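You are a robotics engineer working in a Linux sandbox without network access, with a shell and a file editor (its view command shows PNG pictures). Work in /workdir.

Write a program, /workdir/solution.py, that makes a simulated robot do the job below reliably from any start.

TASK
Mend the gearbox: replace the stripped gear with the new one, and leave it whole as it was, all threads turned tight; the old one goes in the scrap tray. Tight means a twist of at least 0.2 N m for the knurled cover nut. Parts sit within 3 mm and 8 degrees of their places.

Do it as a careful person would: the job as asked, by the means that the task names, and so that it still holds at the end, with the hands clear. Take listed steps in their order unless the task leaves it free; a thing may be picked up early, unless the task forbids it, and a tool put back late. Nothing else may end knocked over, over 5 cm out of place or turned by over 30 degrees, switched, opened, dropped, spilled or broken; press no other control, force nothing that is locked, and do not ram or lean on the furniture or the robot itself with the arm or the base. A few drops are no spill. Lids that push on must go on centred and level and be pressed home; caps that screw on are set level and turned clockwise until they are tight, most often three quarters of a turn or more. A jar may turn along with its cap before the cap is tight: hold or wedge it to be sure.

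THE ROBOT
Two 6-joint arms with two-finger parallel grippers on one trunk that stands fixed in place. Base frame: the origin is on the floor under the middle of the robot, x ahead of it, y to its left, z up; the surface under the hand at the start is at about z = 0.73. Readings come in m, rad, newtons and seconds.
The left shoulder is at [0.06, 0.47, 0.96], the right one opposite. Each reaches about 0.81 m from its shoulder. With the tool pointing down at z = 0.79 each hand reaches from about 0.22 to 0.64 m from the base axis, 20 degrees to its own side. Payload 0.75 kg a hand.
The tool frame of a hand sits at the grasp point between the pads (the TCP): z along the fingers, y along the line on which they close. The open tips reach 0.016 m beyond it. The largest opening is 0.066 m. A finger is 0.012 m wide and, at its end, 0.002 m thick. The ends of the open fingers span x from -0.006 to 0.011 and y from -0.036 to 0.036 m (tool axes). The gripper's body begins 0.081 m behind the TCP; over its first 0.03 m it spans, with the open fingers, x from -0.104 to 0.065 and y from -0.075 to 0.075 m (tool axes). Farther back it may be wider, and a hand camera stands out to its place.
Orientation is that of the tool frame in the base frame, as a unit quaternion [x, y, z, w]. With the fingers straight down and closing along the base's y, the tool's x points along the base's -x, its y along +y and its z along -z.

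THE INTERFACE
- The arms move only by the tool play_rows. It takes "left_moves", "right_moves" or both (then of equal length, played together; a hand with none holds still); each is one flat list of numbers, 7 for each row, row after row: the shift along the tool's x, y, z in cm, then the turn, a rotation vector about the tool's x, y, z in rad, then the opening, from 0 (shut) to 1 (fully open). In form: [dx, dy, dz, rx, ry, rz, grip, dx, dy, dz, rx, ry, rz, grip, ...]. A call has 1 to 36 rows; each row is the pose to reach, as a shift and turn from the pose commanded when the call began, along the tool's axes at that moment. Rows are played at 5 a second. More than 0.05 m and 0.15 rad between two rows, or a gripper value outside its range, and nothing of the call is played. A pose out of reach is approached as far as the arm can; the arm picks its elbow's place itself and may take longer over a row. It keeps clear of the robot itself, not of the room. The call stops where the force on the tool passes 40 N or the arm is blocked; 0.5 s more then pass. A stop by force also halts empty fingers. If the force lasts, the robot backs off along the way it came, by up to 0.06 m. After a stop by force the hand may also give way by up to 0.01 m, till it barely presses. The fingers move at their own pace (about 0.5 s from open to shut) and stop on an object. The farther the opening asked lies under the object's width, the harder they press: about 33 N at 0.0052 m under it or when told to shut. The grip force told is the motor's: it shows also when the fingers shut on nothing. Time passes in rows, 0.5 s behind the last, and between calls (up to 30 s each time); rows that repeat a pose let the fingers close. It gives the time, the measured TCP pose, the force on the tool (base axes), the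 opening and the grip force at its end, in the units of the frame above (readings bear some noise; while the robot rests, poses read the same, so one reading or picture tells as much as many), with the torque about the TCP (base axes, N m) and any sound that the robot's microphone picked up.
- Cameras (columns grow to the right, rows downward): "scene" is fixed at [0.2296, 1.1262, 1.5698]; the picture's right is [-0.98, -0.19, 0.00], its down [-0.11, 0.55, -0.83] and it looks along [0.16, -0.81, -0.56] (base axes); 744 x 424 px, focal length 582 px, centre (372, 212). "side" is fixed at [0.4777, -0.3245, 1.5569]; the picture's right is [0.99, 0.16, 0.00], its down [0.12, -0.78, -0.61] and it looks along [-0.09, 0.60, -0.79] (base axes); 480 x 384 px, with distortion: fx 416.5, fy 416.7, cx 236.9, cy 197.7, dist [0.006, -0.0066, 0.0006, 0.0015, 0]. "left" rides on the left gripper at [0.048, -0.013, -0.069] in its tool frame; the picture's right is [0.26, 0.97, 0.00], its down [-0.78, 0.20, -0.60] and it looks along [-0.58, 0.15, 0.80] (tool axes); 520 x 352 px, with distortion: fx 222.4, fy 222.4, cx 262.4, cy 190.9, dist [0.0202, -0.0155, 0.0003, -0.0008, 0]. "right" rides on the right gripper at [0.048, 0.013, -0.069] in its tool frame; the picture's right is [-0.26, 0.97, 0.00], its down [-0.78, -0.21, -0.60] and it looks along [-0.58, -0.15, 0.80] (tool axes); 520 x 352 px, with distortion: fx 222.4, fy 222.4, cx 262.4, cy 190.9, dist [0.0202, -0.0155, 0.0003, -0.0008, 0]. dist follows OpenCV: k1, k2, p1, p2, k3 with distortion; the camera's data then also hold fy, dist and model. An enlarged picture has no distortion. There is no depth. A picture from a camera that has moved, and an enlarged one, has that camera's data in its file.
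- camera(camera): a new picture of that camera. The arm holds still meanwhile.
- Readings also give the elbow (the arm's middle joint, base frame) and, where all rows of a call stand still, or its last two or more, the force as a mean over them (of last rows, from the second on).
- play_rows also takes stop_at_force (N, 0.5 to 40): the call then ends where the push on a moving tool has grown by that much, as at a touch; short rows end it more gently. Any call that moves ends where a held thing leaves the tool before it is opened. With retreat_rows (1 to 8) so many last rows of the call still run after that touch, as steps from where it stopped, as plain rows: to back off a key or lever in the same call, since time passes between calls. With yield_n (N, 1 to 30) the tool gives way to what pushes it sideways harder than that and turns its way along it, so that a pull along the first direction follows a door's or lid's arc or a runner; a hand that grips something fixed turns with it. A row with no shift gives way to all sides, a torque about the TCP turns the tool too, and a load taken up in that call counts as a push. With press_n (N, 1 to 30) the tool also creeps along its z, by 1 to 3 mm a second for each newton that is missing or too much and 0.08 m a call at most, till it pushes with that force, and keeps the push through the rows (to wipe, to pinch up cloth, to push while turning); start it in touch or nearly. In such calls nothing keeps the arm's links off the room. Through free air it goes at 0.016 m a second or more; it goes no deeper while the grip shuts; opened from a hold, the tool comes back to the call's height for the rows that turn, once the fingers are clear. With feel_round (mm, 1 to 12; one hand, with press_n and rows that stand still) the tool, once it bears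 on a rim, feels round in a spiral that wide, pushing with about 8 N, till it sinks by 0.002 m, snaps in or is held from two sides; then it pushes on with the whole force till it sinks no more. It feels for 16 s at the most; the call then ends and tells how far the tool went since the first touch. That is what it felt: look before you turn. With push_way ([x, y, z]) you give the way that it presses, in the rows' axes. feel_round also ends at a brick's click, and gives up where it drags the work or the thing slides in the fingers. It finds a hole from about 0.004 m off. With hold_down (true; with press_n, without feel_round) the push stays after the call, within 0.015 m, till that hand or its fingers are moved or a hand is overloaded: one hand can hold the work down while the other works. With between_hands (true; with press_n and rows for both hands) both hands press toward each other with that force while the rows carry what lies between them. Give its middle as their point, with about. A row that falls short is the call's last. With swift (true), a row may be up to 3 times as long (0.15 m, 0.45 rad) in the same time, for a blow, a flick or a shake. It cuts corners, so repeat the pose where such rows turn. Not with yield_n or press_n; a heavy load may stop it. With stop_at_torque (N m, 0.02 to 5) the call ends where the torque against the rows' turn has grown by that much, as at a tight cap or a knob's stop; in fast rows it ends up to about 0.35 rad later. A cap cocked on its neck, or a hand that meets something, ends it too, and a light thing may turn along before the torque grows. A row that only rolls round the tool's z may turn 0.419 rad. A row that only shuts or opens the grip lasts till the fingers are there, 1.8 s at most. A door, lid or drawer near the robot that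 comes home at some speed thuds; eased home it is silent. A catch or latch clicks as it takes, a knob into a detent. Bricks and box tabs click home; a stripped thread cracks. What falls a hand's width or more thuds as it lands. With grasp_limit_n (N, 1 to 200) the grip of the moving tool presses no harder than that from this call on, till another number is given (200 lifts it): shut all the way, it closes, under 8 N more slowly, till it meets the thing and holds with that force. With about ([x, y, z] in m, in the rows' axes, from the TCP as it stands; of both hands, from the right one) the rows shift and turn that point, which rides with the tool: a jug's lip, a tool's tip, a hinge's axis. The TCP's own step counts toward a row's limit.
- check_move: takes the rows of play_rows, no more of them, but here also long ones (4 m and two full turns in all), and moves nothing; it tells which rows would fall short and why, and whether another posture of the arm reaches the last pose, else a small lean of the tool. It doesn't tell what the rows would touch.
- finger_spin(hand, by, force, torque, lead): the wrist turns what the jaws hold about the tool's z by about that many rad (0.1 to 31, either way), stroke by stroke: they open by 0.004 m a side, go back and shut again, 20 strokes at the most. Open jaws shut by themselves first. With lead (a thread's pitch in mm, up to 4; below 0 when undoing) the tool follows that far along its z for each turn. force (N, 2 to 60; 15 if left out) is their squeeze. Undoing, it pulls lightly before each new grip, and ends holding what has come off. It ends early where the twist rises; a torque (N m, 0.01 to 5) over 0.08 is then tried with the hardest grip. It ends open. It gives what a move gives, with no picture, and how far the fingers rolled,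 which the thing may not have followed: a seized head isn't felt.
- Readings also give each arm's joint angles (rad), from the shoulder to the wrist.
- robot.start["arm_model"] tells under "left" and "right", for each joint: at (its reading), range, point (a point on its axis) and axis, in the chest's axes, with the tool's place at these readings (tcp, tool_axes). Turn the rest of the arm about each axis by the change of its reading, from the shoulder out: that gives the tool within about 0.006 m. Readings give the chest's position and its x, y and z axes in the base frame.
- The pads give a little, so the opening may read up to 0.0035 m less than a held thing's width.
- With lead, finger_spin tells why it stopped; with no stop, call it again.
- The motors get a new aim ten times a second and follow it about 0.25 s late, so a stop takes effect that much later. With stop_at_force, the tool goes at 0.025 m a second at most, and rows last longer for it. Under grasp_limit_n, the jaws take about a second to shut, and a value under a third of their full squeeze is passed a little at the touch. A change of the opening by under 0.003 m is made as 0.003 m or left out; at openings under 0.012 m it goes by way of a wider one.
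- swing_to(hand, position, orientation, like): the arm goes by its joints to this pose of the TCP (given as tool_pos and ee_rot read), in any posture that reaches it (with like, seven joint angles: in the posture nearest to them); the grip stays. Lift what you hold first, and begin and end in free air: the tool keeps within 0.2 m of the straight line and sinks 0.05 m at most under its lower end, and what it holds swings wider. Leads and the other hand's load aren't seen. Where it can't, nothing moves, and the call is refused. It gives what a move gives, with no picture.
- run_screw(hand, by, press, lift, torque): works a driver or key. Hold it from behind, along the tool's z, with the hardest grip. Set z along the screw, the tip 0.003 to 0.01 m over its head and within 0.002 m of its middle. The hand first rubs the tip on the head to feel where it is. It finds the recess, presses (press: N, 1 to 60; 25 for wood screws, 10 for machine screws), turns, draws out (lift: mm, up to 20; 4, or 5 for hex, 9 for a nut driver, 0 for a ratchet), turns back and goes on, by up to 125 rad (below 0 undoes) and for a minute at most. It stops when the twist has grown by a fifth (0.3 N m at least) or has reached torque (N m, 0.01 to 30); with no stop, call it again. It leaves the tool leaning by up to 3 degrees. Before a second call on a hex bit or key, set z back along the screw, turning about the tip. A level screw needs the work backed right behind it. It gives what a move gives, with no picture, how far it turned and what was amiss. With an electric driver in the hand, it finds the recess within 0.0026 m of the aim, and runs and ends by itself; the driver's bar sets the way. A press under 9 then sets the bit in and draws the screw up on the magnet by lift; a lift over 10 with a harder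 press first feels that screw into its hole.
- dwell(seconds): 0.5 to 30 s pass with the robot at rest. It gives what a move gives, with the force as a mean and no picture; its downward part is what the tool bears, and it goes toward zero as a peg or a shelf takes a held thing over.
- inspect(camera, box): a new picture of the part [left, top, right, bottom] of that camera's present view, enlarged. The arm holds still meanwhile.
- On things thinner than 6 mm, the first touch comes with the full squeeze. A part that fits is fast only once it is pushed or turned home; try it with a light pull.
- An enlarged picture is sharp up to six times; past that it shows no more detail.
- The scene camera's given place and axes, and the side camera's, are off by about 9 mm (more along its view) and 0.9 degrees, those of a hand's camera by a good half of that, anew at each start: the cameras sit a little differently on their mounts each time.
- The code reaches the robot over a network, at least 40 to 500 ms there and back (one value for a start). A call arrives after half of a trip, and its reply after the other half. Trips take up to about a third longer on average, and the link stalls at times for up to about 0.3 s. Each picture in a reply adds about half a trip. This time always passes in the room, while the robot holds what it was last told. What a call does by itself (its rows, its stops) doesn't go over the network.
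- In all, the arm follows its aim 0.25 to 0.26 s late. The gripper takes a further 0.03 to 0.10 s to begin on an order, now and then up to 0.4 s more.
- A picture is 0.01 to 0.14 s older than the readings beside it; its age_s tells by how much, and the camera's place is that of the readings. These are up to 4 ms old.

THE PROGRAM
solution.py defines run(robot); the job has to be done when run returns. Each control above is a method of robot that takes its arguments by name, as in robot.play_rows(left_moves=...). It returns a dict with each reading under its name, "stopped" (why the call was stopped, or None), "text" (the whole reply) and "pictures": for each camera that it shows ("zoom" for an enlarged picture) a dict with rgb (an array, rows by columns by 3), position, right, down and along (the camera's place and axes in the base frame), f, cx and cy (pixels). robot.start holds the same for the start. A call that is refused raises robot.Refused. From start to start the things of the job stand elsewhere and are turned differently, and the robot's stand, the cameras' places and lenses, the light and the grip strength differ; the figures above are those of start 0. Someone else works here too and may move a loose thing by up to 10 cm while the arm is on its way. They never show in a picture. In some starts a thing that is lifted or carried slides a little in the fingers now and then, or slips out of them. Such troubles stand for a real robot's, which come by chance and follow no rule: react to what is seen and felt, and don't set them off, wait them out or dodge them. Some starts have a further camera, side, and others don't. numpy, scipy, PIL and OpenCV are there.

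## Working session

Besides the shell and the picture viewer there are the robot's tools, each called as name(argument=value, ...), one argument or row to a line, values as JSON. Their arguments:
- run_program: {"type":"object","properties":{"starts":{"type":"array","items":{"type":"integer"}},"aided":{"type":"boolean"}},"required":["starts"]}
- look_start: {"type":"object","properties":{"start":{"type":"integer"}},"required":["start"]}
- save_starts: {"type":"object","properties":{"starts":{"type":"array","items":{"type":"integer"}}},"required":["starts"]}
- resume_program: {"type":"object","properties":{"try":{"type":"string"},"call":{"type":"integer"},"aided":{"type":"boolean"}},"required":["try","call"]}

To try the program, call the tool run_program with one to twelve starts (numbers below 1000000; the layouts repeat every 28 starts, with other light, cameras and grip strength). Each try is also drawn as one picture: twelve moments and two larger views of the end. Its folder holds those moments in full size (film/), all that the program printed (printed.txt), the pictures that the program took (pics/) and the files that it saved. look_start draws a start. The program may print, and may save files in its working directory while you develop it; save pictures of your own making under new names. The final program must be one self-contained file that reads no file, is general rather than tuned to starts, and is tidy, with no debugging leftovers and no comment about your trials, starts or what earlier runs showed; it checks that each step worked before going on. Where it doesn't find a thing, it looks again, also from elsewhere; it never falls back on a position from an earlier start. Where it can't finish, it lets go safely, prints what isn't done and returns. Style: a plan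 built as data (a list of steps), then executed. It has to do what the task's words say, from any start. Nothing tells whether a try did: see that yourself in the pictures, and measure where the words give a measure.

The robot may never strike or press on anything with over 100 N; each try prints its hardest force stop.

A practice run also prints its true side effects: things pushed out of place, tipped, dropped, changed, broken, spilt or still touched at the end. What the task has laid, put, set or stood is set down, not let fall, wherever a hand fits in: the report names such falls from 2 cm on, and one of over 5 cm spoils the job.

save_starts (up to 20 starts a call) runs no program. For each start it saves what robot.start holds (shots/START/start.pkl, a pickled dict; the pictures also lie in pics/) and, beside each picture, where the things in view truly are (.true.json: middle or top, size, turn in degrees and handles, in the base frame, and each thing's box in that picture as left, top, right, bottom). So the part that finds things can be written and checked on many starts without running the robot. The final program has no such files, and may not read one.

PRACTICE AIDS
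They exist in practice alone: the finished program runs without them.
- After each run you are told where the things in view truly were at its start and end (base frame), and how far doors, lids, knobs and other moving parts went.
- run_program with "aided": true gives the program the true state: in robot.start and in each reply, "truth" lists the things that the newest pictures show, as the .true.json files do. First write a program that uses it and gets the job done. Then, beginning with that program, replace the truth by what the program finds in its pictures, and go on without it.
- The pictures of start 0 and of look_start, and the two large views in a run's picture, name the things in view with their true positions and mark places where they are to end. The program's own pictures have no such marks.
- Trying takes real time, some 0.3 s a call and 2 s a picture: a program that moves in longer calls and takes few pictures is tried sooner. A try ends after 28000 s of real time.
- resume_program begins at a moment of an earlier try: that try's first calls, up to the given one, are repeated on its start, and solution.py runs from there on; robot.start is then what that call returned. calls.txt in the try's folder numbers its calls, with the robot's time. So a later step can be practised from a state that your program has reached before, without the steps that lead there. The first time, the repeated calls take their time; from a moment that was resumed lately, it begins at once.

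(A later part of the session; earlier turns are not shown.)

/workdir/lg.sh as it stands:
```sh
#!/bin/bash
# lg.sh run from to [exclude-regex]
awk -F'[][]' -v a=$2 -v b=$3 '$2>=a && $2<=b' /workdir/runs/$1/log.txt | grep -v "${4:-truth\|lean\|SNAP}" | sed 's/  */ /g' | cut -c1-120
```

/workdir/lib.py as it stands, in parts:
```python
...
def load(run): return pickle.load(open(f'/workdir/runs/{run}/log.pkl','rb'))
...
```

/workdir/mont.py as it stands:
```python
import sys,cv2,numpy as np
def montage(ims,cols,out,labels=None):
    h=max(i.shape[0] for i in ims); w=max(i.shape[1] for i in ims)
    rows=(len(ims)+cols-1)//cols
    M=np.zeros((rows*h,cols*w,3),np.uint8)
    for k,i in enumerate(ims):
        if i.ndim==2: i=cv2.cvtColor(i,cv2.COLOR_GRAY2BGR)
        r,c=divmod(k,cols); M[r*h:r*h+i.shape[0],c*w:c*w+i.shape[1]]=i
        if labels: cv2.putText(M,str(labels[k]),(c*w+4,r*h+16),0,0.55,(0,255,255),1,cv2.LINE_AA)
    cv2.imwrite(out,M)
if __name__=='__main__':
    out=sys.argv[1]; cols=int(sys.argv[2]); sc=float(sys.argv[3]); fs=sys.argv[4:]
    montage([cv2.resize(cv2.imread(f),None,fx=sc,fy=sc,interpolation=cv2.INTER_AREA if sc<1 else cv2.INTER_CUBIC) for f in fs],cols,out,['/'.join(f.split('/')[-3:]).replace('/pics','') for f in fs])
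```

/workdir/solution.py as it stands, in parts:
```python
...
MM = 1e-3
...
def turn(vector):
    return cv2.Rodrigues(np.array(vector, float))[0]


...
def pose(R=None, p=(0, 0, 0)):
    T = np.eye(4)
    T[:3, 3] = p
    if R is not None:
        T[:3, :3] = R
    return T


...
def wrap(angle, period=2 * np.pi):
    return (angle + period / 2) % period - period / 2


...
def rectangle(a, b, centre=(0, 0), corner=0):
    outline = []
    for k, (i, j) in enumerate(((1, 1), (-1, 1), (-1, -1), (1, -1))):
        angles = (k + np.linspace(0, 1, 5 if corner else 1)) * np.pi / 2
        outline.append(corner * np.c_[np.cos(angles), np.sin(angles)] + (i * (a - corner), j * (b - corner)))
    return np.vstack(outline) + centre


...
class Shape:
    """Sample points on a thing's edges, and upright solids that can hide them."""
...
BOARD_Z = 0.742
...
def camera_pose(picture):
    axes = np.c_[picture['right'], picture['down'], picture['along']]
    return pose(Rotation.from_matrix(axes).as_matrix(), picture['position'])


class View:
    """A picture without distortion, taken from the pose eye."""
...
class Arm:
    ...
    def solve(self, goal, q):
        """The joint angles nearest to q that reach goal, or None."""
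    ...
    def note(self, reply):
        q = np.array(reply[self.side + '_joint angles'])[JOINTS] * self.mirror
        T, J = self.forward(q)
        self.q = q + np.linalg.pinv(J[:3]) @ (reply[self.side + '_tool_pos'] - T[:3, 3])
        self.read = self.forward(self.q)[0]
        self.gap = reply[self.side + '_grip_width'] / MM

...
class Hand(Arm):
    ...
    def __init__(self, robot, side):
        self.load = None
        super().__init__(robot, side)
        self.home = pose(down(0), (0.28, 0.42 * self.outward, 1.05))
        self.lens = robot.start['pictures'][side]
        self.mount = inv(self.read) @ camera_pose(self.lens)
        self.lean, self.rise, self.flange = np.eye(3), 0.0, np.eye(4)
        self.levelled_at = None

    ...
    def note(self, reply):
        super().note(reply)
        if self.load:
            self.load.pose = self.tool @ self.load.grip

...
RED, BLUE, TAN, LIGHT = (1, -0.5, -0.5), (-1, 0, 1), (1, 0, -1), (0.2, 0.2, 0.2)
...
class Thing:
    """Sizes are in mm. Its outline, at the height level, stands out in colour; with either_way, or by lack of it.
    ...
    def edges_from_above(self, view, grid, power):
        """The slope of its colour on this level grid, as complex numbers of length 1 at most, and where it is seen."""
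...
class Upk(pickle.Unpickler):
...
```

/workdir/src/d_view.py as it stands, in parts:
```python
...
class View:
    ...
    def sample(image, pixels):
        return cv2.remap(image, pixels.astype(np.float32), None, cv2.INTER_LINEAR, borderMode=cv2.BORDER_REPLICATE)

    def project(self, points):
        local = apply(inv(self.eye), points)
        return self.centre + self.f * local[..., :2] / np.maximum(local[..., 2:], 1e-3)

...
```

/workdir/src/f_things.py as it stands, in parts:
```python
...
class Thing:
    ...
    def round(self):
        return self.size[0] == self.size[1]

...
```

```bash
cd /workdir && cat > t18.py <<'E'
import sys,os,re,glob
src=open('/workdir/solution.py').read()
exec(src)
print=_print
np.set_printoptions(precision=1,suppress=True,linewidth=200)
SPY.append(None)
def aims(run,k,last):
    n,(job,_)=Upk(open(f'/workdir/runs/{run}/snap_{k}.pkl','rb')).load()
    d=pickle.load(open(f'/workdir/runs/{run}/log.pkl','rb')); off=d['offset']
    H={h.side:h for h in job.hands}
    for i in range(n,last):
        name,kw,o,x=d['log'][i-off]
        if name!='play_rows': continue
        s='left' if 'left_moves' in kw else 'right'; h=H[s]
        r=np.array(kw[s+'_moves']).reshape(-1,7)
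        h.aim=h.aim@pose(turn(r[-1,3:6]),r[-1,:3]/100); h.note(o)
        if o['stopped']: h.aim=h.read
        yield i+1,h,len(r),o
if __name__=='__main__':
  for i,h,n,o in aims(sys.argv[1],int(sys.argv[2]),int(sys.argv[4])):
    if i>=int(sys.argv[3]):
        qa=h.solve(h.aim,h.q)
        print(i,n,h.read[:3,3]*1e3,'aim-read',(h.aim-h.read)[:3,3]*1e3,'lag mrad',(qa-h.q)*1e3,'F',o[h.side+'_force'],f'gap {h.gap:.1f}')
E
python3 t18.py 020_start41 12 433 455; echo; python3 t18.py 020_start31 12 498 515
```

```text
433 6 [478.6  75.6 868.2] aim-read [ 3.2 -4.3 19.4] lag mrad [  0.2 -24.  -18.1   3.6   3.7   2. ] F [7.2, -6.2, 0.3] gap 65.7
435 6 [478.7  74.8 866.3] aim-read [ 2.9 -3.8 20.3] lag mrad [  0.1 -32.1  -5.7   2.8  -3.9  -1.1] F [-9.1, 8.0, -3.3] gap 65.7
436 6 [478.5  74.2 865.5] aim-read [ 3.1 -3.2 21.1] lag mrad [  0.3 -32.2  -8.2  -0.4   0.4   4. ] F [5.8, -5.2, 0.3] gap 65.7
438 11 [478.3  74.9 865. ] aim-read [ 3.3 -3.9 21.6] lag mrad [  0.7 -30.8 -12.5   0.2   1.5  -4.7] F [-0.2, -0.6, -2.3] gap 65.7
440 6 [478.7  74.8 866.7] aim-read [ 2.9 -3.8 19.9] lag mrad [  0.1 -30.8  -6.9   2.8  -3.2   1.9] F [-3.5, 4.1, -1.9] gap 65.7
442 2 [478.7  74.7 866.7] aim-read [ 2.9 -3.7 19.9] lag mrad [  0.  -30.7  -7.1   2.8  -2.6  -0.1] F [1.5, -1.7, -0.8] gap 65.7
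445 1 [478.6  74.7 866.8] aim-read [ 3.  -3.7 19.8] lag mrad [ -0.1 -30.4  -7.3   2.7  -2.9  -0.1] F [6.9, -6.9, -0.1] gap 36.9
446 7 [477.3  75.2 850.4] aim-read [ 4.1 -4.6 23. ] lag mrad [ -0.1 -31.3 -16.4   2.9   3.8   0.2] F [11.5, -11.1, -0.1] gap 36.9
447 8 [476.8  75.2 850.8] aim-read [ 4.6 -4.6 22.6] lag mrad [  0.4 -31.8 -14.   -0.5  -0.5   5.4] F [0.1, 0.1, -2.0] gap 36.9
449 8 [477.5  75.  842.1] aim-read [ 3.5 -3.7 19.6] lag mrad [ -0.8 -31.3  -5.3   3.2  -2.2  -1.2] F [5.7, -5.1, 0.2] gap 36.9
450 6 [476.8  75.2 840.1] aim-read [ 4.1 -3.6 21.1] lag mrad [ -0.9 -30.6 -11.4   1.4   3.4   2.4] F [-4.0, 3.7, -2.8] gap 36.9
451 1 [477.   75.1 840.4] aim-read [ 3.9 -3.5 20.8] lag mrad [ -0.2 -30.8 -10.   -0.3   2.9   2.4] F [-2.3, 1.1, -0.3] gap 25.5
452 36 [478.4  73.  842.7] aim-read [ 2.5 -2.8 15.4] lag mrad [  0.2 -24.9  -3.2   0.6  -1.2  -8.7] F [10.5, -10.0, 3.1] gap 24.7
453 1 [477.8  73.8 841.4] aim-read [ 3.1 -3.6 16.7] lag mrad [  0.4 -24.9  -7.7   0.7  -0.7  -2.7] F [4.2, -3.8, 0.9] gap 36.9
454 14 [477.5  73.5 841. ] aim-read [ 3.4 -3.3 17.1] lag mrad [  0.1 -25.5  -7.8  -0.5  -0.2   9.1] F [4.6, -5.0, 0.9] gap 36.9

499 1 [434.   78.8 867.1] aim-read [ 3.7 -3.7 19.4] lag mrad [ -0.4 -27.2 -15.3   0.4   5.8   0.5] F [5.8, -4.6, 0.4] gap 36.6
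500 7 [433.9  78.  855.1] aim-read [ 4.5 -3.3 18.5] lag mrad [ -1.4 -26.2 -14.4  -0.8   5.   -0.1] F [5.7, -7.2, 0.0] gap 36.6
501 6 [433.8  78.1 855.2] aim-read [ 4.6 -3.4 18.4] lag mrad [ -1.4 -26.6 -13.3  -0.9   3.    3.8] F [5.5, -6.1, -0.2] gap 36.6
503 9 [432.7  80.6 841.2] aim-read [ 5.3 -4.9 19.8] lag mrad [ -0.5 -27.3 -17.1  -0.8   3.2  -2.1] F [-1.0, 1.0, -1.0] gap 36.6
504 6 [433.7  79.9 841.4] aim-read [ 4.4 -4.4 19.7] lag mrad [  0.  -30.5 -10.6  -0.9   0.6  -0.6] F [4.6, -5.0, -1.7] gap 36.6
505 1 [433.1  79.4 841.5] aim-read [ 5.  -3.9 19.6] lag mrad [ -1.5 -30.  -11.1  -0.7   0.8  -0.6] F [2.6, -3.0, 0.1] gap 25.2
506 36 [432.4  79.2 840.5] aim-read [ 5.5 -4.8 17.3] lag mrad [ -1.6 -20.1 -21.8   1.2   6.1  -6.2] F [-4.1, 4.6, 0.7] gap 25.2
507 1 [432.9  78.6 842.9] aim-read [ 5.  -4.2 14.9] lag mrad [ -1.7 -20.  -13.7   1.2  -1.9  -4.2] F [-3.8, 3.9, -0.6] gap 37.0
508 14 [433.   78.6 841.8] aim-read [ 4.9 -4.2 16. ] lag mrad [ -1.9 -19.8 -17.9   2.1   4.4   0.3] F [-3.8, 3.7, 0.0] gap 37.0
510 6 [433.1  79.9 838.6] aim-read [ 4.6 -4.2 21.6] lag mrad [  0.6 -31.2 -16.2  -4.    9.3   0.4] F [3.3, -4.1, -2.4] gap 37.0
511 6 [433.   80.4 840.9] aim-read [ 4.7 -4.7 19.9] lag mrad [  0.2 -28.  -16.   -1.3   5.2  -3.4] F [-0.1, 0.8, -1.6] gap 37.0
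512 1 [432.8  80.2 841. ] aim-read [ 4.9 -4.5 19.8] lag mrad [ -0.3 -27.8 -16.   -1.5   5.1  -3.4] F [3.6, -4.2, -0.2] gap 25.5
513 36 [431.7  79.5 840.4] aim-read [ 5.3 -4.8 17.3] lag mrad [ -1.  -22.1 -18.2   0.3   2.5  -9.6] F [-9.7, 11.1, -0.2] gap 25.5
514 1 [432.1  79.  840.4] aim-read [ 4.9 -4.3 17.3] lag mrad [ -1.1 -22.8 -16.9   0.3   4.2  -2.6] F [3.3, -3.5, -0.2] gap 37.4
515 14 [432.3  78.3 842.1] aim-read [ 4.7 -3.6 15.6] lag mrad [ -1.7 -22.4 -11.8   0.1  -0.2   1.9] F [-0.1, 0.9, 1.5] gap 37.4
```

```bash
cd /workdir && ./lg.sh 020_start33 150 182; python3 t18.py 020_start33 5 160 180
```

```text
[151] fit cover q=0.76 [431.7 175.8 742.4] yaw -88.1 tilt 0.2
[151] ==== step 6 lay the output gear aside t None
[151] GRASP output gear left [306.2 109. 814.4] yaw 172.3 tilt 0.0
[154] fit housing q=0.73 [309.5 145.4 742.3] yaw -97.7 tilt 0.4
[158] fit output gear q=0.76 [304.9 109. 778.9] yaw -105.3 tilt 0.1
[159] settled [ 0.5 -0.2 0.4]
[160] settled [-0.6 -0.1 1.4]
[161] closed 13.5 at [ 3. 0.1 36.8] tiltxy [-0.1 0. ]
[162] carry z 50.1 err [-0.1 0.3 -1.3] tilt 0.2 gap 13.5
[163] carry z 63.3 err [ 0.3 -0.1 -0.2] tilt 0.1 gap 13.5
[164] carry z 76.4 err [-0.1 -0.7 -1.7] tilt 0.1 gap 13.5
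[165] fit output gear q=0.86 [305.3 108.2 816.8] yaw -105.4 tilt 0.1
[165] grip [ 2.6 0.1 36.7] tiltxy [ 0.1 -0. ]
[165] STOP board [305.8 333. 742. ] yaw -118.1 tilt 0.0
[169] fit output gear q=0.90 [306.7 333.7 763.3] yaw -118.3 tilt 0.2
[169] grip [ 2.6 0.1 36.7] tiltxy [ 0.1 -0.1]
[170] carry z 10.0 err [-1.6 -0.1 -0.7] tilt 0.5 gap 13.5
[171] carry z 3.0 err [ 1.1 0.1 -1.3] tilt 0.1 gap 13.5
[172] carry z -2.0 err [ 2.2 -0.3 0.6] tilt 0.3 gap 13.5
[173] carry z -6.0 err [ 2.5 -0.1 3.5] tilt 0.3 gap 13.5
[174] !! {'stopped': 'stopped in row 6 (left hand): the force on the tool passed its limit at 48 N (the readings are fro
[174] PRINT Trouble: the left hand stopped: stopped in row 6 (left hand): the force on the tool passed its limit at 48 N
[174] STOP board [305.8 333. 742. ] yaw -118.1 tilt 0.0
[175] !! {'stops so far': '1, the hardest at 48 N'}
[176] fit output gear q=0.90 [310.2 332.6 767.8] yaw -118.4 tilt 0.3
[176] grip [ 3.3 0.1 34.3] tiltxy [-0.6 0. ]
[177] !! {'stops so far': '1, the hardest at 48 N'}
[177] carry z 10.0 err [ 2.3 -1.8 1.4] tilt 0.4 gap 13.5
[178] !! {'stops so far': '1, the hardest at 48 N'}
[178] carry z 3.0 err [-0.3 -0.4 0.6] tilt 0.2 gap 13.5
[179] !! {'stops so far': '1, the hardest at 48 N'}
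[179] carry z -2.0 err [ 0. -0.5 2.1] tilt 0.2 gap 13.5
[180] !! {'stops so far': '1, the hardest at 48 N'}
[180] carry z -6.0 err [ 0.5 -0.6 5.9] tilt 0.3 gap 13.5
[181] !! {'stops so far': '1, the hardest at 48 N'}
[182] !! {'stops so far': '1, the hardest at 48 N'}
160 7 [307.3 108.7 814.8] aim-read [ 4.4 -4.4 10.9] lag mrad [  0.6 -22.2  -4.4  -9.3  -6.6  10.7] F [-4.0, 6.3, 0.0] gap 25.0
161 1 [308.3 108.7 814.8] aim-read [ 3.4 -4.4 10.9] lag mrad [  0.9 -22.9  -3.2  -5.2  -5.6   0.7] F [-1.0, 0.8, 0.9] gap 13.5
162 8 [308.2 108.9 826.6] aim-read [ 3.8 -4.4 13.7] lag mrad [  0.8 -28.3  -4.8  -6.2  -2.    7.4] F [0.0, 0.8, -1.7] gap 13.5
163 8 [308.7 108.6 840.9] aim-read [ 3.1 -3.8 12.6] lag mrad [  2.4 -27.   -2.6  -9.   -4.6   6.3] F [2.1, -1.4, -1.2] gap 13.5
164 8 [308.3 108.  852.5] aim-read [ 3.4 -2.9 14.2] lag mrad [  0.9 -29.2  -5.   -9.    1.9   3.2] F [-0.4, -0.1, -2.4] gap 13.5
166 6 [307.9 108.8 866.6] aim-read [ 3.6 -4.1 14.2] lag mrad [  0.3 -26.2  -9.9  -4.5   0.9  -2.6] F [0.2, 1.2, -2.3] gap 13.5
167 16 [307.  331.8 866.7] aim-read [ 5.6 -1.   7.6] lag mrad [ -5.3 -15.4 -13.8  -2.7   7.4  -4. ] F [0.9, -0.3, -2.6] gap 13.5
168 8 [309.5 332.8 799. ] aim-read [ 4.8 -2.4  4.8] lag mrad [ -0.6 -11.7  -8.4  -1.2   1.    0.5] F [1.3, -1.6, 0.5] gap 13.5
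170 8 [307.5 331.9 787. ] aim-read [ 6.5 -1.9  5.9] lag mrad [ -4.4 -17.4  -5.4  -3.1  -5.9   0.1] F [-1.9, 1.2, 0.0] gap 13.5
171 6 [310.  332.2 779.4] aim-read [ 4.6 -2.1  6.7] lag mrad [ -0.4 -22.1  -2.3  -2.8  -0.4   5.1] F [2.2, -1.0, -1.3] gap 13.5
172 6 [310.9 331.9 776.3] aim-read [ 3.7 -1.9  4.8] lag mrad [  0.2 -14.9  -3.   -2.8  -0.3   3.5] F [-1.5, -0.6, 3.6] gap 13.5
173 6 [311.1 332.1 775.2] aim-read [ 3.5 -2.1  1.8] lag mrad [ 0.6 -4.8 -2.7 -1.7 -9.8  4.6] F [0.5, 1.5, 13.7] gap 13.5
174 7 [311.  332.  775.3] aim-read [0. 0. 0.] lag mrad [0. 0. 0. 0. 0. 0.] F [-2.4, 1.6, 3.7] gap 13.5
175 6 [313.3 331.8 801.1] aim-read [ 1.2 -1.6  2.2] lag mrad [ 1.6 -5.9 -2.9  3.6  1.9  1. ] F [2.3, -1.5, -3.6] gap 13.5
177 9 [311.1 330.3 786.7] aim-read [-0.5  0.   1. ] lag mrad [-0.7 -5.   2.3  4.   1.2 -2.8] F [4.3, -2.0, -2.1] gap 13.5
178 7 [308.6 331.7 778.9] aim-read [ 0.9 -0.4  1.1] lag mrad [-2.2 -2.1 -3.3  5.9  4.3 -5.2] F [0.0, -0.6, -0.9] gap 13.5
179 6 [309.  331.6 775.4] aim-read [ 0.5 -0.3 -0.4] lag mrad [-0.3  2.1 -0.9  0.8 -2.6  4.7] F [-2.0, 0.2, 9.2] gap 13.5
180 6 [309.4 331.6 775.2] aim-read [ 0.1 -0.3 -4.3] lag mrad [  1.   15.2  -0.1  -2.1 -14.8   6.3] F [-8.6, 3.7, 27.2] gap 13.5
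```

```bash
cd /workdir && ./lg.sh 020_start30 145 166; echo ...; ./lg.sh 020_start30 255 305
```

```text
[146] fit cover q=0.91 [393.7 491.7 762.1] yaw 4.5 tilt 1.7
[146] grip [ 2.4 0.1 18.5] tiltxy [-0. -0.7]
[147] carry z 10.0 err [-1.2 1.1 0. ] tilt 0.2 gap 37.0
[148] carry z 3.0 err [-0.6 -0.4 -0.5] tilt 0.1 gap 37.0
[149] carry z -2.0 err [-0.1 -0.2 -1.1] tilt 0.1 gap 37.0
[150] carry z -6.0 err [-0.9 -0.2 -0.5] tilt 0.3 gap 37.0
[151] carry z -10.0 err [-0.7 -0.2 -0.2] tilt 0.3 gap 37.0
[156] fit cover q=0.87 [393.3 490.4 730. ] yaw 4.1 tilt 0.7
[156] ==== step 6 lay the output gear aside t None
[156] GRASP output gear left [408.5 106. 814.4] yaw 174.1 tilt 0.0
[159] fit housing q=0.48 [411. 140.9 750.1] yaw -95.5 tilt 1.8
[159] PRINT Trouble: the housing is not where it was
[161] fit wide q=0.00 [0. 0. 0.] yaw 0.0 tilt 0.0
[162] fit housing q=0.77 [411.2 146.5 753.1] yaw 84.1 tilt 1.1
[162] GRASP output gear left [411.2 105.4 814.4] yaw 174.1 tilt 0.0
[164] fit housing q=0.81 [410.5 141.6 742. ] yaw -95.9 tilt 0.4
...
[255] settled [ 0.6 -0.1 0.2]
[256] settled [-0.6 -0. -1. ]
[257] closed 13.4 at [ 2.5 -0.2 34.8] tiltxy [-0. 0.1]
[258] carry z 10.0 err [ 1. -0.8 -2. ] tilt 0.2 gap 13.2
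[259] carry z 20.0 err [ 0.3 0.1 -2.1] tilt 0.1 gap 13.2
[260] fit new gear q=0.84 [285.8 189.6 760.3] yaw 10.2 tilt 0.1
[260] grip [ 2.2 0.1 34.4] tiltxy [-0. 0.]
[260] STOP seat [410. 142.2 779. ] yaw 54.1 tilt 0.0
[263] fit housing q=0.83 [410.1 142.8 742.4] yaw -96.1 tilt 0.2
[264] fit motor pinion q=0.82 [413.7 179.1 778.7] yaw -95.2 tilt 0.1
[265] carry z 94.4 err [ 1. 0.7 -1.5] tilt 0.1 gap 13.2
[266] fit new gear q=0.82 [410.8 143.7 834.9] yaw 60.8 tilt 0.2
[266] grip [ 2.2 0. 34.4] tiltxy [ 0. -0.1]
[267] fit housing q=0.82 [409.6 142.7 741.4] yaw -96.0 tilt 0.2
[271] settled [0.8 0.4 0.6]
[272] carry z 78.6 err [-0.5 0.4 -0.2] tilt 0.1 gap 13.2
[273] carry z 62.4 err [ 0.7 -0.2 2.8] tilt 0.1 gap 13.2
[274] carry z 49.2 err [ 1.4 -0.4 15.9] tilt 0.7 gap 13.4
[275] carry z 88.4 err [-0.3 0.8 -0.6] tilt 0.0 gap 13.2
[276] carry z 94.4 err [-0.8 -0.3 -0.5] tilt 0.2 gap 13.2
[277] fit new gear q=0.83 [408.8 142.1 835.9] yaw 59.9 tilt 0.8
[277] grip [ 2.5 0.1 34.4] tiltxy [-0.6 -0.1]
[278] fit housing q=0.80 [410.2 142.6 741.8] yaw -95.9 tilt 0.1
[281] settled [-0.9 0.1 -0.6]
[282] carry z 78.6 err [-0.6 0.5 -1.4] tilt 0.1 gap 13.2
[283] carry z 61.2 err [ 0.2 -0.5 4.3] tilt 0.3 gap 13.2
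[284] carry z 49.5 err [ 0.7 -0.8 15.9] tilt 1.0 gap 13.4
[285] carry z 88.4 err [-1.5 1.3 -0.5] tilt 0.3 gap 13.2
[286] carry z 94.4 err [ 0. -0.6 -1.2] tilt 0.1 gap 13.2
[287] fit new gear q=0.82 [410.2 142. 835.1] yaw 59.6 tilt 0.6
[287] grip [ 2.6 0. 34.5] tiltxy [-1.1 -0.1]
[288] fit housing q=0.82 [410.4 141.8 742.1] yaw -95.9 tilt 0.0
[291] settled [-0.2 0.2 -0. ]
[292] carry z 78.6 err [-0. 0.1 -0.1] tilt 0.2 gap 13.2
[293] carry z 62.5 err [ 0.4 -0.1 2.8] tilt 0.1 gap 13.2
[294] carry z 49.3 err [ 1.2 -0.6 15.9] tilt 0.6 gap 13.4
[295] carry z 88.4 err [ 0.2 -1.8 0.9] tilt 0.3 gap 13.2
[296] carry z 94.4 err [ 0.6 -0.1 -0.6] tilt 0.1 gap 13.2
[297] fit new gear q=0.83 [410.8 141.9 835.7] yaw 61.0 tilt 0.5
[297] grip [ 2.8 0.1 34.5] tiltxy [-1.5 -0.2]
[298] fit housing q=0.83 [410.5 142.5 742. ] yaw -95.8 tilt 0.1
[299] settled [-0.1 -0.1 -0.5]
[300] carry z 78.6 err [-0.3 -0.5 -0.7] tilt 0.0 gap 13.2
[301] carry z 61.9 err [ 0.5 -0.5 3.4] tilt 0.1 gap 13.2
[302] carry z 49.3 err [ 1.3 -1. 15.8] tilt 0.7 gap 13.2
[303] carry z 88.4 err [-0.5 0. -0.5] tilt 0.1 gap 12.9
[303] PRINT Trouble: the new gear does not go down its shaft
[303] STOP seat [410.5 142.3 779. ] yaw 54.2 tilt 0.0
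```

```bash
cd /workdir && ./lg.sh 020_start30 340 375; ./lg.sh 020_start30 20 48 | grep -i "board\|housing"; grep -h "carry z" runs/0{17,18,19,20}_start*/log.txt | sed 's/\[\ */[/g; s/  */ /g' | awk '{z=$4; e=$8; gsub(/\]/,"",e); if (z>44 && z<66 && e>2.5) print z+e}' | sort -n | uniq -c | head -40
```

```text
[340] settled [-0. 0.6 1. ]
[341] carry z 78.6 err [ 1. -0.9 2.6] tilt 0.1 gap 12.6
[342] CIRCLE 0.0025 z 76.9 err [ 0.6 -0.9 -0.7]
[343] carry z 60.9 err [ 0.8 -0.3 4.1] tilt 0.2 gap 12.6
[344] carry z 49.0 err [ 1.2 -0.7 15.8] tilt 0.8 gap 12.6
[345] carry z 88.4 err [-0.5 0.1 -0.6] tilt 0.1 gap 12.6
[345] PRINT Trouble: the new gear does not go down its shaft
[345] STOP seat [410.6 141.8 779. ] yaw 24.1 tilt 0.0
[348] fit housing q=0.80 [411.7 141.8 741.6] yaw -96.0 tilt 0.2
[349] fit motor pinion q=0.80 [415.1 178.2 779. ] yaw -94.9 tilt 0.2
[350] carry z 94.4 err [ 0.9 -2.1 0. ] tilt 0.3 gap 12.6
[351] fit new gear q=0.84 [412.1 139.9 836.4] yaw 31.5 tilt 0.2
[351] grip [ 2.9 0.3 34.7] tiltxy [-2.3 -0.7]
[352] fit housing q=0.76 [410.5 141.9 742.4] yaw -95.9 tilt 0.2
[354] settled [-0.3 0.7 -0.8]
[355] carry z 78.6 err [-0.4 -0.2 0.5] tilt 0.1 gap 12.6
[356] carry z 63.1 err [ 0.3 -0.3 0.1] tilt 0.0 gap 12.6
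[357] carry z 48.0 err [ 0. -0. -0.] tilt 0.2 gap 12.6
[358] carry z 41.2 err [-0.3 0.3 -0.6] tilt 0.1 gap 12.6
[359] carry z 36.5 err [ 0.1 -0.2 0.5] tilt 0.0 gap 12.6
[364] fit housing q=0.79 [411. 141.7 742. ] yaw -95.9 tilt 0.1
[365] fit new gear q=0.78 [411.2 141.6 778.8] yaw 31.1 tilt 0.1
[365] ==== step 9 fit the output gear t None
[365] GRASP output gear left [346.5 348.2 777.4] yaw -176.2 tilt 0.0
[369] fit output gear q=0.89 [344.5 347.4 741.7] yaw -86.1 tilt 0.4
[373] fit output gear q=0.85 [344.4 347.7 742.2] yaw -86.2 tilt 0.0
[375] settled [-0.7 0.2 -0.3]
[21] fit housing q=0.70 [409.8 150.1 742.7] yaw -96.7 tilt 0.5
[22] fit board q=0.23 [370.3 267.9 742. ] yaw 94.3 tilt 0.0
[30] fit housing q=0.73 [410.4 142.4 741.4] yaw -95.9 tilt 0.2
[33] fit housing q=0.76 [409.5 143.2 742. ] yaw -96.0 tilt 0.1
[35] fit housing q=0.71 [409.1 141.9 742.1] yaw -95.9 tilt 0.5
[37] fit housing q=0.75 [410.6 142.6 741.8] yaw -96.0 tilt 0.3
[39] fit housing q=0.78 [409.7 142.9 742.1] yaw -96.0 tilt 0.1
      1 51.2
      1 64.8
      1 65
      1 65.2
      2 65.3
      1 65.4
      1 65.5
      1 65.8
      1 66.4
```

View /workdir/runs/020_start30/film.png

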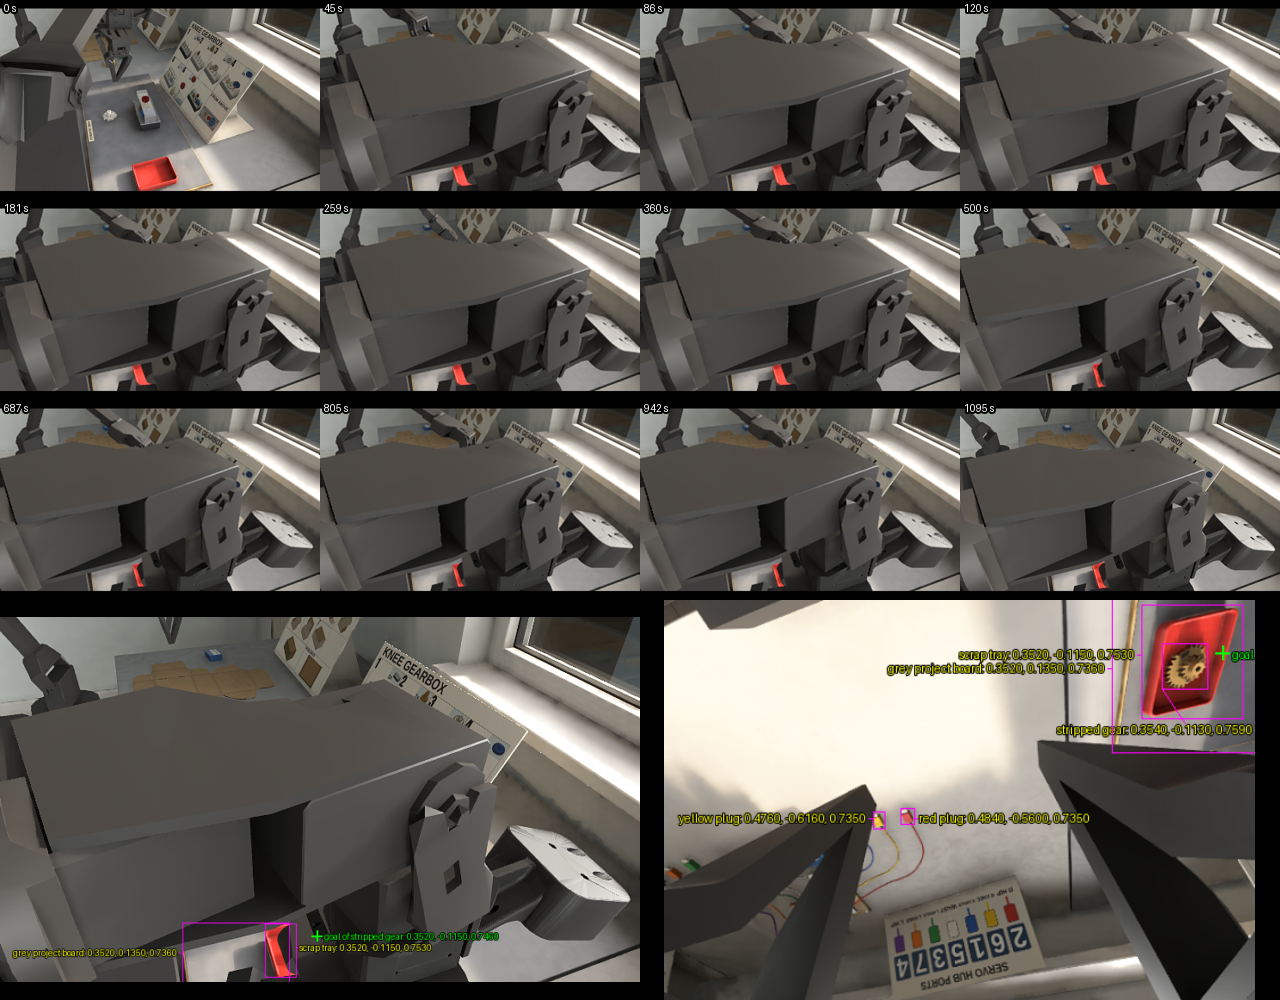

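```bash
cd /workdir && python3 - <<'E'
import pickle,glob,re,numpy as np
for run in sorted(glob.glob('runs/01[6-9]_start*')+glob.glob('runs/020_start*')):
    txt=open(run+'/log.txt').read()
    L=re.findall(r'fit board q=(\S+) \[\s*(\S+)\s+(\S+).*yaw (\S+)',txt)
    if not L: continue
    d=pickle.load(open(run+'/log.pkl','rb'))
    tr={t['name']:t for t in d['start'].get('truth') or []}
    b=[t for n,t in tr.items() if 'board' in n]; h=[t for n,t in tr.items() if 'housing' in n]
    if not b: print(run,'no truth'); continue
    b=b[0]; h=h[0]; c=np.array(b['centre'][:2])*1e3; a=np.radians(b['yaw']); R=np.array([[np.cos(a),np.sin(a)],[-np.sin(a),np.cos(a)]])
    print(run[5:],len(L),'q',L[-1][0],'err',np.round(np.array(L[-1][1:3],float)-c),'yaw',L[-1][3],b['yaw'],'housing in board',np.round(R@(np.array(h['centre'][:2])*1e3-c)))
E
ls runs/020_start30/fit_0[12]*board*; python3 mont.py v/a.png 2 0.8 runs/020_start30/fit_0[12]*board*
```

```text
016_start0 2 q 0.33 err [-5. -9.] yaw 83.2 -93.0 housing in board [-73. -56.]
016_start16 2 q 0.26 err [ 6. -0.] yaw 90.6 -91.0 housing in board [-12. -49.]
016_start6 2 q 0.28 err [ 3. 10.] yaw 93.1 -90.0 housing in board [22. 49.]
017_start0 4 q 0.34 err [-5.  1.] yaw 86.9 -93.0 housing in board [-73. -56.]
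017_start13 2 q 0.34 err [  5. -10.] yaw 90.6 -89.0 housing in board [ 9. 31.]
017_start16 2 q 0.25 err [-1.  1.] yaw 86.9 -91.0 housing in board [-12. -49.]
017_start26 10 q 0.30 err [-6. -6.] yaw 94.3 -87.0 housing in board [ -8. -89.]
017_start3 6 q 0.42 err [ -1. -12.] yaw 139.0 -41.0 housing in board [-48.  34.]
017_start6 2 q 0.28 err [0. 6.] yaw 90.6 -90.0 housing in board [22. 49.]
018_start0 2 q 0.34 err [-4.  0.] yaw 86.9 -93.0 housing in board [-73. -56.]
018_start13 2 q 0.32 err [  6. -11.] yaw 90.6 -89.0 housing in board [ 9. 31.]
018_start16 2 q 0.25 err [-2.  6.] yaw 88.1 -91.0 housing in board [-12. -49.]
018_start19 2 q 0.24 err [-6.  6.] yaw 93.1 -88.0 housing in board [-87.  38.]
018_start26 2 q 0.30 err [-10. -10.] yaw 93.1 -87.0 housing in board [ -8. -89.]
018_start3 2 q 0.42 err [ -1. -11.] yaw 139.0 -41.0 housing in board [-48.  34.]
020_start28 2 q 0.28 err [-5.  5.] yaw 86.9 -93.0 housing in board [-73. -56.]
020_start29 2 q 0.25 err [2. 2.] yaw 86.9 -92.0 housing in board [ 13. -73.]
020_start30 2 q 0.23 err [ 19. 132.] yaw 94.3 -92.0 housing in board [-9. 59.]
020_start31 2 q 0.28 err [-4.  2.] yaw 137.8 -41.0 housing in board [-48.  34.]
020_start32 2 q 0.22 err [4. 2.] yaw 89.4 -91.0 housing in board [-54.   4.]
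020_start33 3 q 0.26 err [-2.  2.] yaw 91.9 -88.0 housing in board [-54. -26.]
020_start36 2 q 0.23 err [-7.  3.] yaw 88.1 -92.0 housing in board [ -5. -54.]
020_start41 2 q 0.39 err [ 5. -8.] yaw 90.6 -89.0 housing in board [ 9. 31.]
020_start44 2 q 0.33 err [-5. -4.] yaw 86.9 -91.0 housing in board [-12. -49.]
020_start54 2 q 0.33 err [-9. -5.] yaw 93.1 -87.0 housing in board [ -9. -89.]
runs/020_start30/fit_019_board.jpg
runs/020_start30/fit_022_board.jpg
```

View /workdir/v/a.png

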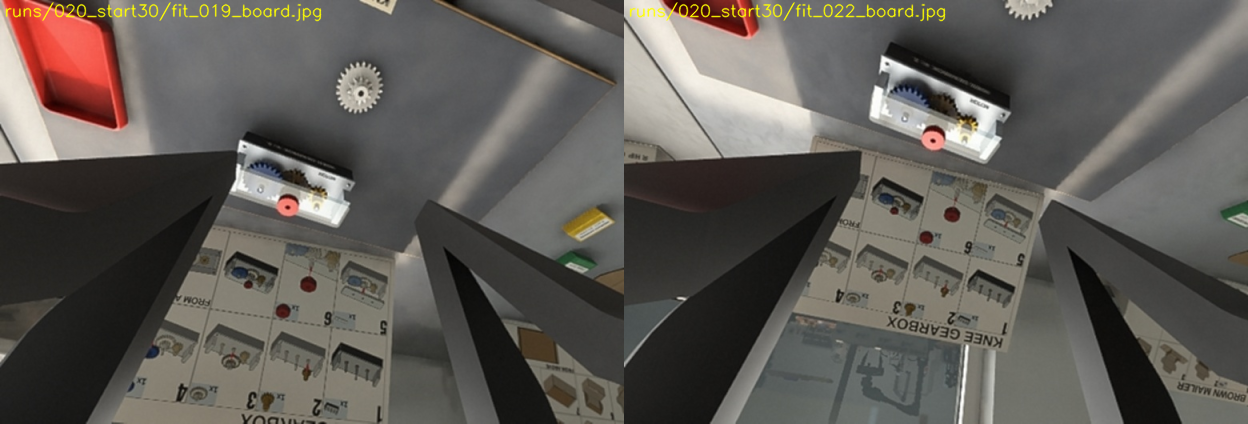

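```bash
cd /workdir && ls shots | wc -l; ls shots/0 shots/0/pics; python3 - <<'E'
import json,glob,numpy as np
for s in range(28):
    tr={}
    for f in glob.glob(f'/workdir/shots/{s}/pics/*.true.json'):
        j=json.load(open(f)); j=j if isinstance(j,list) else j.get('things') or list(j.values())[0]
        for t in j: tr[t['name']]=t
    g=lambda k:next((t for n,t in tr.items() if k in n),None)
    b=g('project board')
    if not b: print(s,'none',list(tr)); continue
    c=np.array(b['centre'][:2])*1e3; a=np.radians(b['yaw']); R=np.array([[np.cos(a),np.sin(a)],[-np.sin(a),np.cos(a)]])
    print(s,c,b['yaw'],*[f"{k} {np.round(R@(np.array(g(k)['centre'][:2])*1e3-c))} {g(k)['yaw']-b['yaw']:.0f}" for k in ('housing','scrap tray','new') if g(k)])
E
```

```text
28
shots/0:
pics
start.pkl

shots/0/pics:
000_left.json
000_left.png
000_left.true.json
000_right.json
000_right.png
000_right.true.json
000_scene.json
000_scene.png
000_scene.true.json
000_side.json
000_side.png
000_side.true.json
0 [439. 170.] -93.0 housing [-73. -56.] -24 scrap tray [175.   3.] 225 new [ 62. -36.] 14
1 [397. 152.] -92.0 housing [ 13. -73.] -30 scrap tray [206. -40.] 6 new [-50.  35.] 271
2 [351. 136.] -92.0 housing [-9. 59.] -4 scrap tray [251.  10.] 0 new [-52. -68.] 170
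3 [450.  26.] -41.0 housing [-48.  34.] -48 scrap tray [216. -35.] 189 new [93. -3.] 184
4 [367. 138.] -91.0 housing [-54.   4.] 28 scrap tray [250.  12.] 0 new [103.  52.] 136
5 [336.  92.] -88.0 housing [-54. -26.] -9 scrap tray [130.  63.] 22 new [221. -62.] 95
6 [376. 113.] -90.0 housing [22. 49.] 20 scrap tray [250.  12.] 0 new [146. -44.] 0
7 [478. 119.] -93.0 housing [ -7. -67.] -21 scrap tray [250.  10.] 0 new [135.  16.] 27
8 [388.  -4.] -92.0 housing [ -5. -54.] 8 scrap tray [250.   9.] 0 new [118.  37.] -19
9 [423.  82.] -90.0 housing [-29. -41.] 46 scrap tray [250.   8.] 0 new [127. -58.] 137
10 [345.  92.] -93.0 housing [-56.  62.] -40 scrap tray [215. -13.] 0 new [121. -27.] 167
11 [317. 100.] -89.0 housing [-40.  37.] -44 scrap tray [250.  11.] 0 new [89. 31.] -51
12 none ['gearbox housing', 'gear cover', 'motor pinion', 'new gear', 'output gear', 'knurled cover nut', 'stripped gear', 'scrap', 'red plug', 'yellow plug', 'servo horn pack', 'blue plug', 'red lead', 'boxed gyro board', 'brown mailer right inner wall', 'yellow lead']
13 [446.  86.] -89.0 housing [ 9. 31.] -46 scrap tray [250.  10.] 0 new [133.  42.] 188
14 [401. 110.] -90.0 housing [  2. -61.] 25 scrap tray [241. -37.] -11 new [ 2. 55.] 227
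15 [428. 205.] -88.0 housing [-117.   -7.] 50 scrap tray [250.  10.] 0 new [145.  39.] 205
16 [406. -67.] -91.0 housing [-12. -49.] -48 scrap tray [250.   9.] 0 new [141.  34.] 103
17 [388. 104.] -86.0 housing [16. 60.] -35 scrap tray [250.  11.] 0 new [145. -44.] 0
18 [385. 164.] -92.0 housing [-104.   32.] -36 scrap tray [127. -27.] 89 new [103.  68.] 107
19 [342. 149.] -88.0 housing [-87.  38.] -23 scrap tray [250.  11.] 0 new [119.  44.] 198
20 [388.  23.] -90.0 housing [-87. -37.] -40 scrap tray [150.  53.] -1 new [41. 19.] 167
21 [371.   7.] -91.0 housing [-129.   -5.] -7 scrap tray [250.  11.] 0 new [ 70. -14.] 224
22 [327. 125.] -92.0 housing [-84.  72.] 3 scrap tray [250.  12.] 0 new [73. 58.] 171
23 [341. 111.] -86.0 housing [-91.   1.] -7 scrap tray [250.   9.] 0 new [114.  66.] -28
24 [349.  17.] -89.0 housing [-64.  36.] -36 scrap tray [250.  11.] 0 new [ 76. -20.] 158
25 [338.  73.] -94.0 housing [-100.   -8.] -43 scrap tray [250.   8.] 0 new [125. -23.] -53
26 [480.   7.] -87.0 housing [ -8. -89.] -17 scrap tray [13. 50.] 135 new [123.   4.] 190
27 [442.   1.] -89.0 housing [-88. -20.] -41 scrap tray [201.   8.] -77 new [ 87. -14.] 140
```

```bash
cd /workdir && cat > t19.py <<'E'
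import sys,os,re,glob
exec(open('/workdir/solution.py').read())
print=_print
np.set_printoptions(precision=2,suppress=True,linewidth=200)
def getviews(d,tags):
    out=[]
    for i,(n,kw,o,x) in enumerate(d['log'][:80]):
        for f in x.get('fits',[]):
            if f['tag'] in tags:
                p=dict(list(o['pictures'].values())[0]); p['rgb']=cv2.imdecode(p['rgb'],1)
                v=View(p,f['eye']); v.blocked=cv2.imdecode(f['blocked'],0); out.append(v)
    return out
def maps(views,centre,colours,reach=0.16,blur=1.2,mode='mean'):
    cell=4e-3; pad=int(np.hypot(640,320)/2*MM/cell)+2
    steps=np.arange(-int(reach/cell)-pad,int(reach/cell)+pad+1)*cell
    xs,ys=np.meshgrid(centre[0]+steps,centre[1]+steps); grid=np.dstack([xs,ys,0*xs+BOARD_Z-.002])
    field=0
    for c in colours:
        B=Thing('b',(640,320,0),-2,c,either_way=True)
        fields,seen=zip(*(B.edges_from_above(v,grid,2) for v in views))
        field=field+sum(fields)/np.maximum(sum(seen),1)/len(colours)
    field=cv2.GaussianBlur(np.dstack([field.real,field.imag]).astype(np.float32),(0,0),blur)
    rim=Shape(); rim.rim(rectangle(320,160),0,one_sided=True,step=1)
    yaws=np.linspace(0,np.pi,int(1.6*pad),endpoint=False); scores=[]
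    for yaw in yaws:
        points,normals=(rim.edges[:,k:k+2]@(1,1j)*np.exp(1j*yaw) for k in (0,6))
        st,inw=np.zeros((2*pad+1,2*pad+1,2),np.float32),(-normals)**2/len(points)
        cells=np.round(np.c_[points.imag,points.real]/cell).astype(int)+pad
        np.add.at(st,tuple(cells.T),np.c_[inw.real,inw.imag]); scores.append(cv2.matchTemplate(field,st,cv2.TM_CCORR))
    return np.array(scores),xs[pad:-pad,pad:-pad],ys[pad:-pad,pad:-pad],yaws,field
if __name__=='__main__':
  seenl=set()
  for run in sorted(glob.glob('runs/018_start*')+glob.glob('runs/020_start*')+['runs/017_start6']):
    d=pickle.load(open(run+'/log.pkl','rb')); tr={t['name']:t for t in d['start']['truth']}
    b=[t for n,t in tr.items() if 'project board' in n][0]; h=tr['gearbox housing']['centre']
    V=getviews(d,('board',))[-2:]
    sc=d['start']['pictures']['scene']; S=View(sc,camera_pose(sc))
    out=[]
    for views,cols,blur in ((V,[TAN],1.2),(V,[LIGHT],1.2),(V,[TAN,LIGHT],1.2),(V,[TAN,LIGHT],2),([S],[TAN,LIGHT],1.2)):
        M,xs,ys,yaws,_=maps(views,h,cols,blur=blur)
        dist=np.hypot(xs-b['centre'][0],ys-b['centre'][1])[None]+0.3*np.abs(wrap(yaws-np.radians(b['yaw']),np.pi))[:,None,None]
        out.append(f'{M[dist<.04].max():.2f}/{M[dist>.06].max():.2f}')
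    print(run[5:],*out,flush=True)
E
python3 t19.py
```

```text
017_start6 0.28/0.23 0.37/0.25 0.33/0.24 0.27/0.20 0.26/0.32
018_start0 0.35/0.28 0.32/0.24 0.33/0.24 0.27/0.21 0.48/0.31
018_start13 0.30/0.28 0.28/0.27 0.29/0.27 0.26/0.24 0.27/0.24
018_start16 0.26/0.22 0.28/0.19 0.26/0.20 0.22/0.18 0.41/0.25
018_start19 0.25/0.21 0.19/0.20 0.21/0.19 0.17/0.15 0.23/0.27
018_start26 0.31/0.25 0.33/0.27 0.29/0.24 0.25/0.22 0.42/0.33
018_start3 0.42/0.34 0.34/0.26 0.37/0.30 0.31/0.24 0.39/0.34
020_start28 0.28/0.25 0.30/0.22 0.28/0.21 0.23/0.18 0.36/0.27
020_start29 0.26/0.28 0.27/0.21 0.26/0.23 0.21/0.20 0.37/0.30
020_start30 0.23/0.23 0.19/0.15 0.21/0.18 0.17/0.15 0.28/0.27
020_start31 0.29/0.22 0.19/0.16 0.23/0.17 0.20/0.15 0.24/0.24
020_start32 0.23/0.20 0.34/0.24 0.28/0.22 0.23/0.18 0.37/0.29
020_start33 0.24/0.20 0.17/0.18 0.20/0.19 0.17/0.16 0.24/0.25
020_start36 0.23/0.15 0.27/0.21 0.25/0.18 0.20/0.15 0.44/0.35
020_start41 0.39/0.35 0.30/0.27 0.33/0.30 0.29/0.26 0.45/0.34
020_start44 0.34/0.28 0.44/0.30 0.38/0.28 0.33/0.26 0.36/0.35
020_start54 0.33/0.27 0.39/0.31 0.34/0.28 0.30/0.25 0.38/0.31
```

```bash
cd /workdir && cat > t20.py <<'E'
from t19 import *
ims=[]
for run in ('020_start30','020_start33','020_start41','018_start19'):
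    d=pickle.load(open(f'runs/{run}/log.pkl','rb')); tr={t['name']:t for t in d['start']['truth']}
    b=[t for n,t in tr.items() if 'project board' in n][0]; h=tr['gearbox housing']['centre']
    V=getviews(d,('board',))[-2:]; W=getviews(d,('wide',))
    sc=d['start']['pictures']['scene']; S=View(sc,camera_pose(sc))
    xs,ys=np.meshgrid(b['centre'][0]-np.arange(-.25,.25,.0025),b['centre'][1]-np.arange(-.42,.42,.0025),indexing='ij'); grid=np.dstack([xs,ys,0*xs+BOARD_Z])
    for vs in (V,W,[S]):
        acc=np.zeros(xs.shape+(3,)); n=np.zeros(xs.shape)
        for v in vs:
            px=v.project(grid); seen=(px>2).all(2)&(px<v.size-3).all(2)&(v.sample(v.blocked,px)==0)
            acc+=v.sample(v.rgb,px)*seen[...,None]; n+=seen
        ims.append((acc/np.maximum(n,1)[...,None]).astype(np.uint8)[:,:,::-1])
cv2.imwrite('v/a.png',cv2.resize(np.vstack([np.hstack(ims[k:k+3]) for k in range(0,12,3)]),None,fx=1.3,fy=1.3))
E
python3 t20.py
```

```text
(no output)
```

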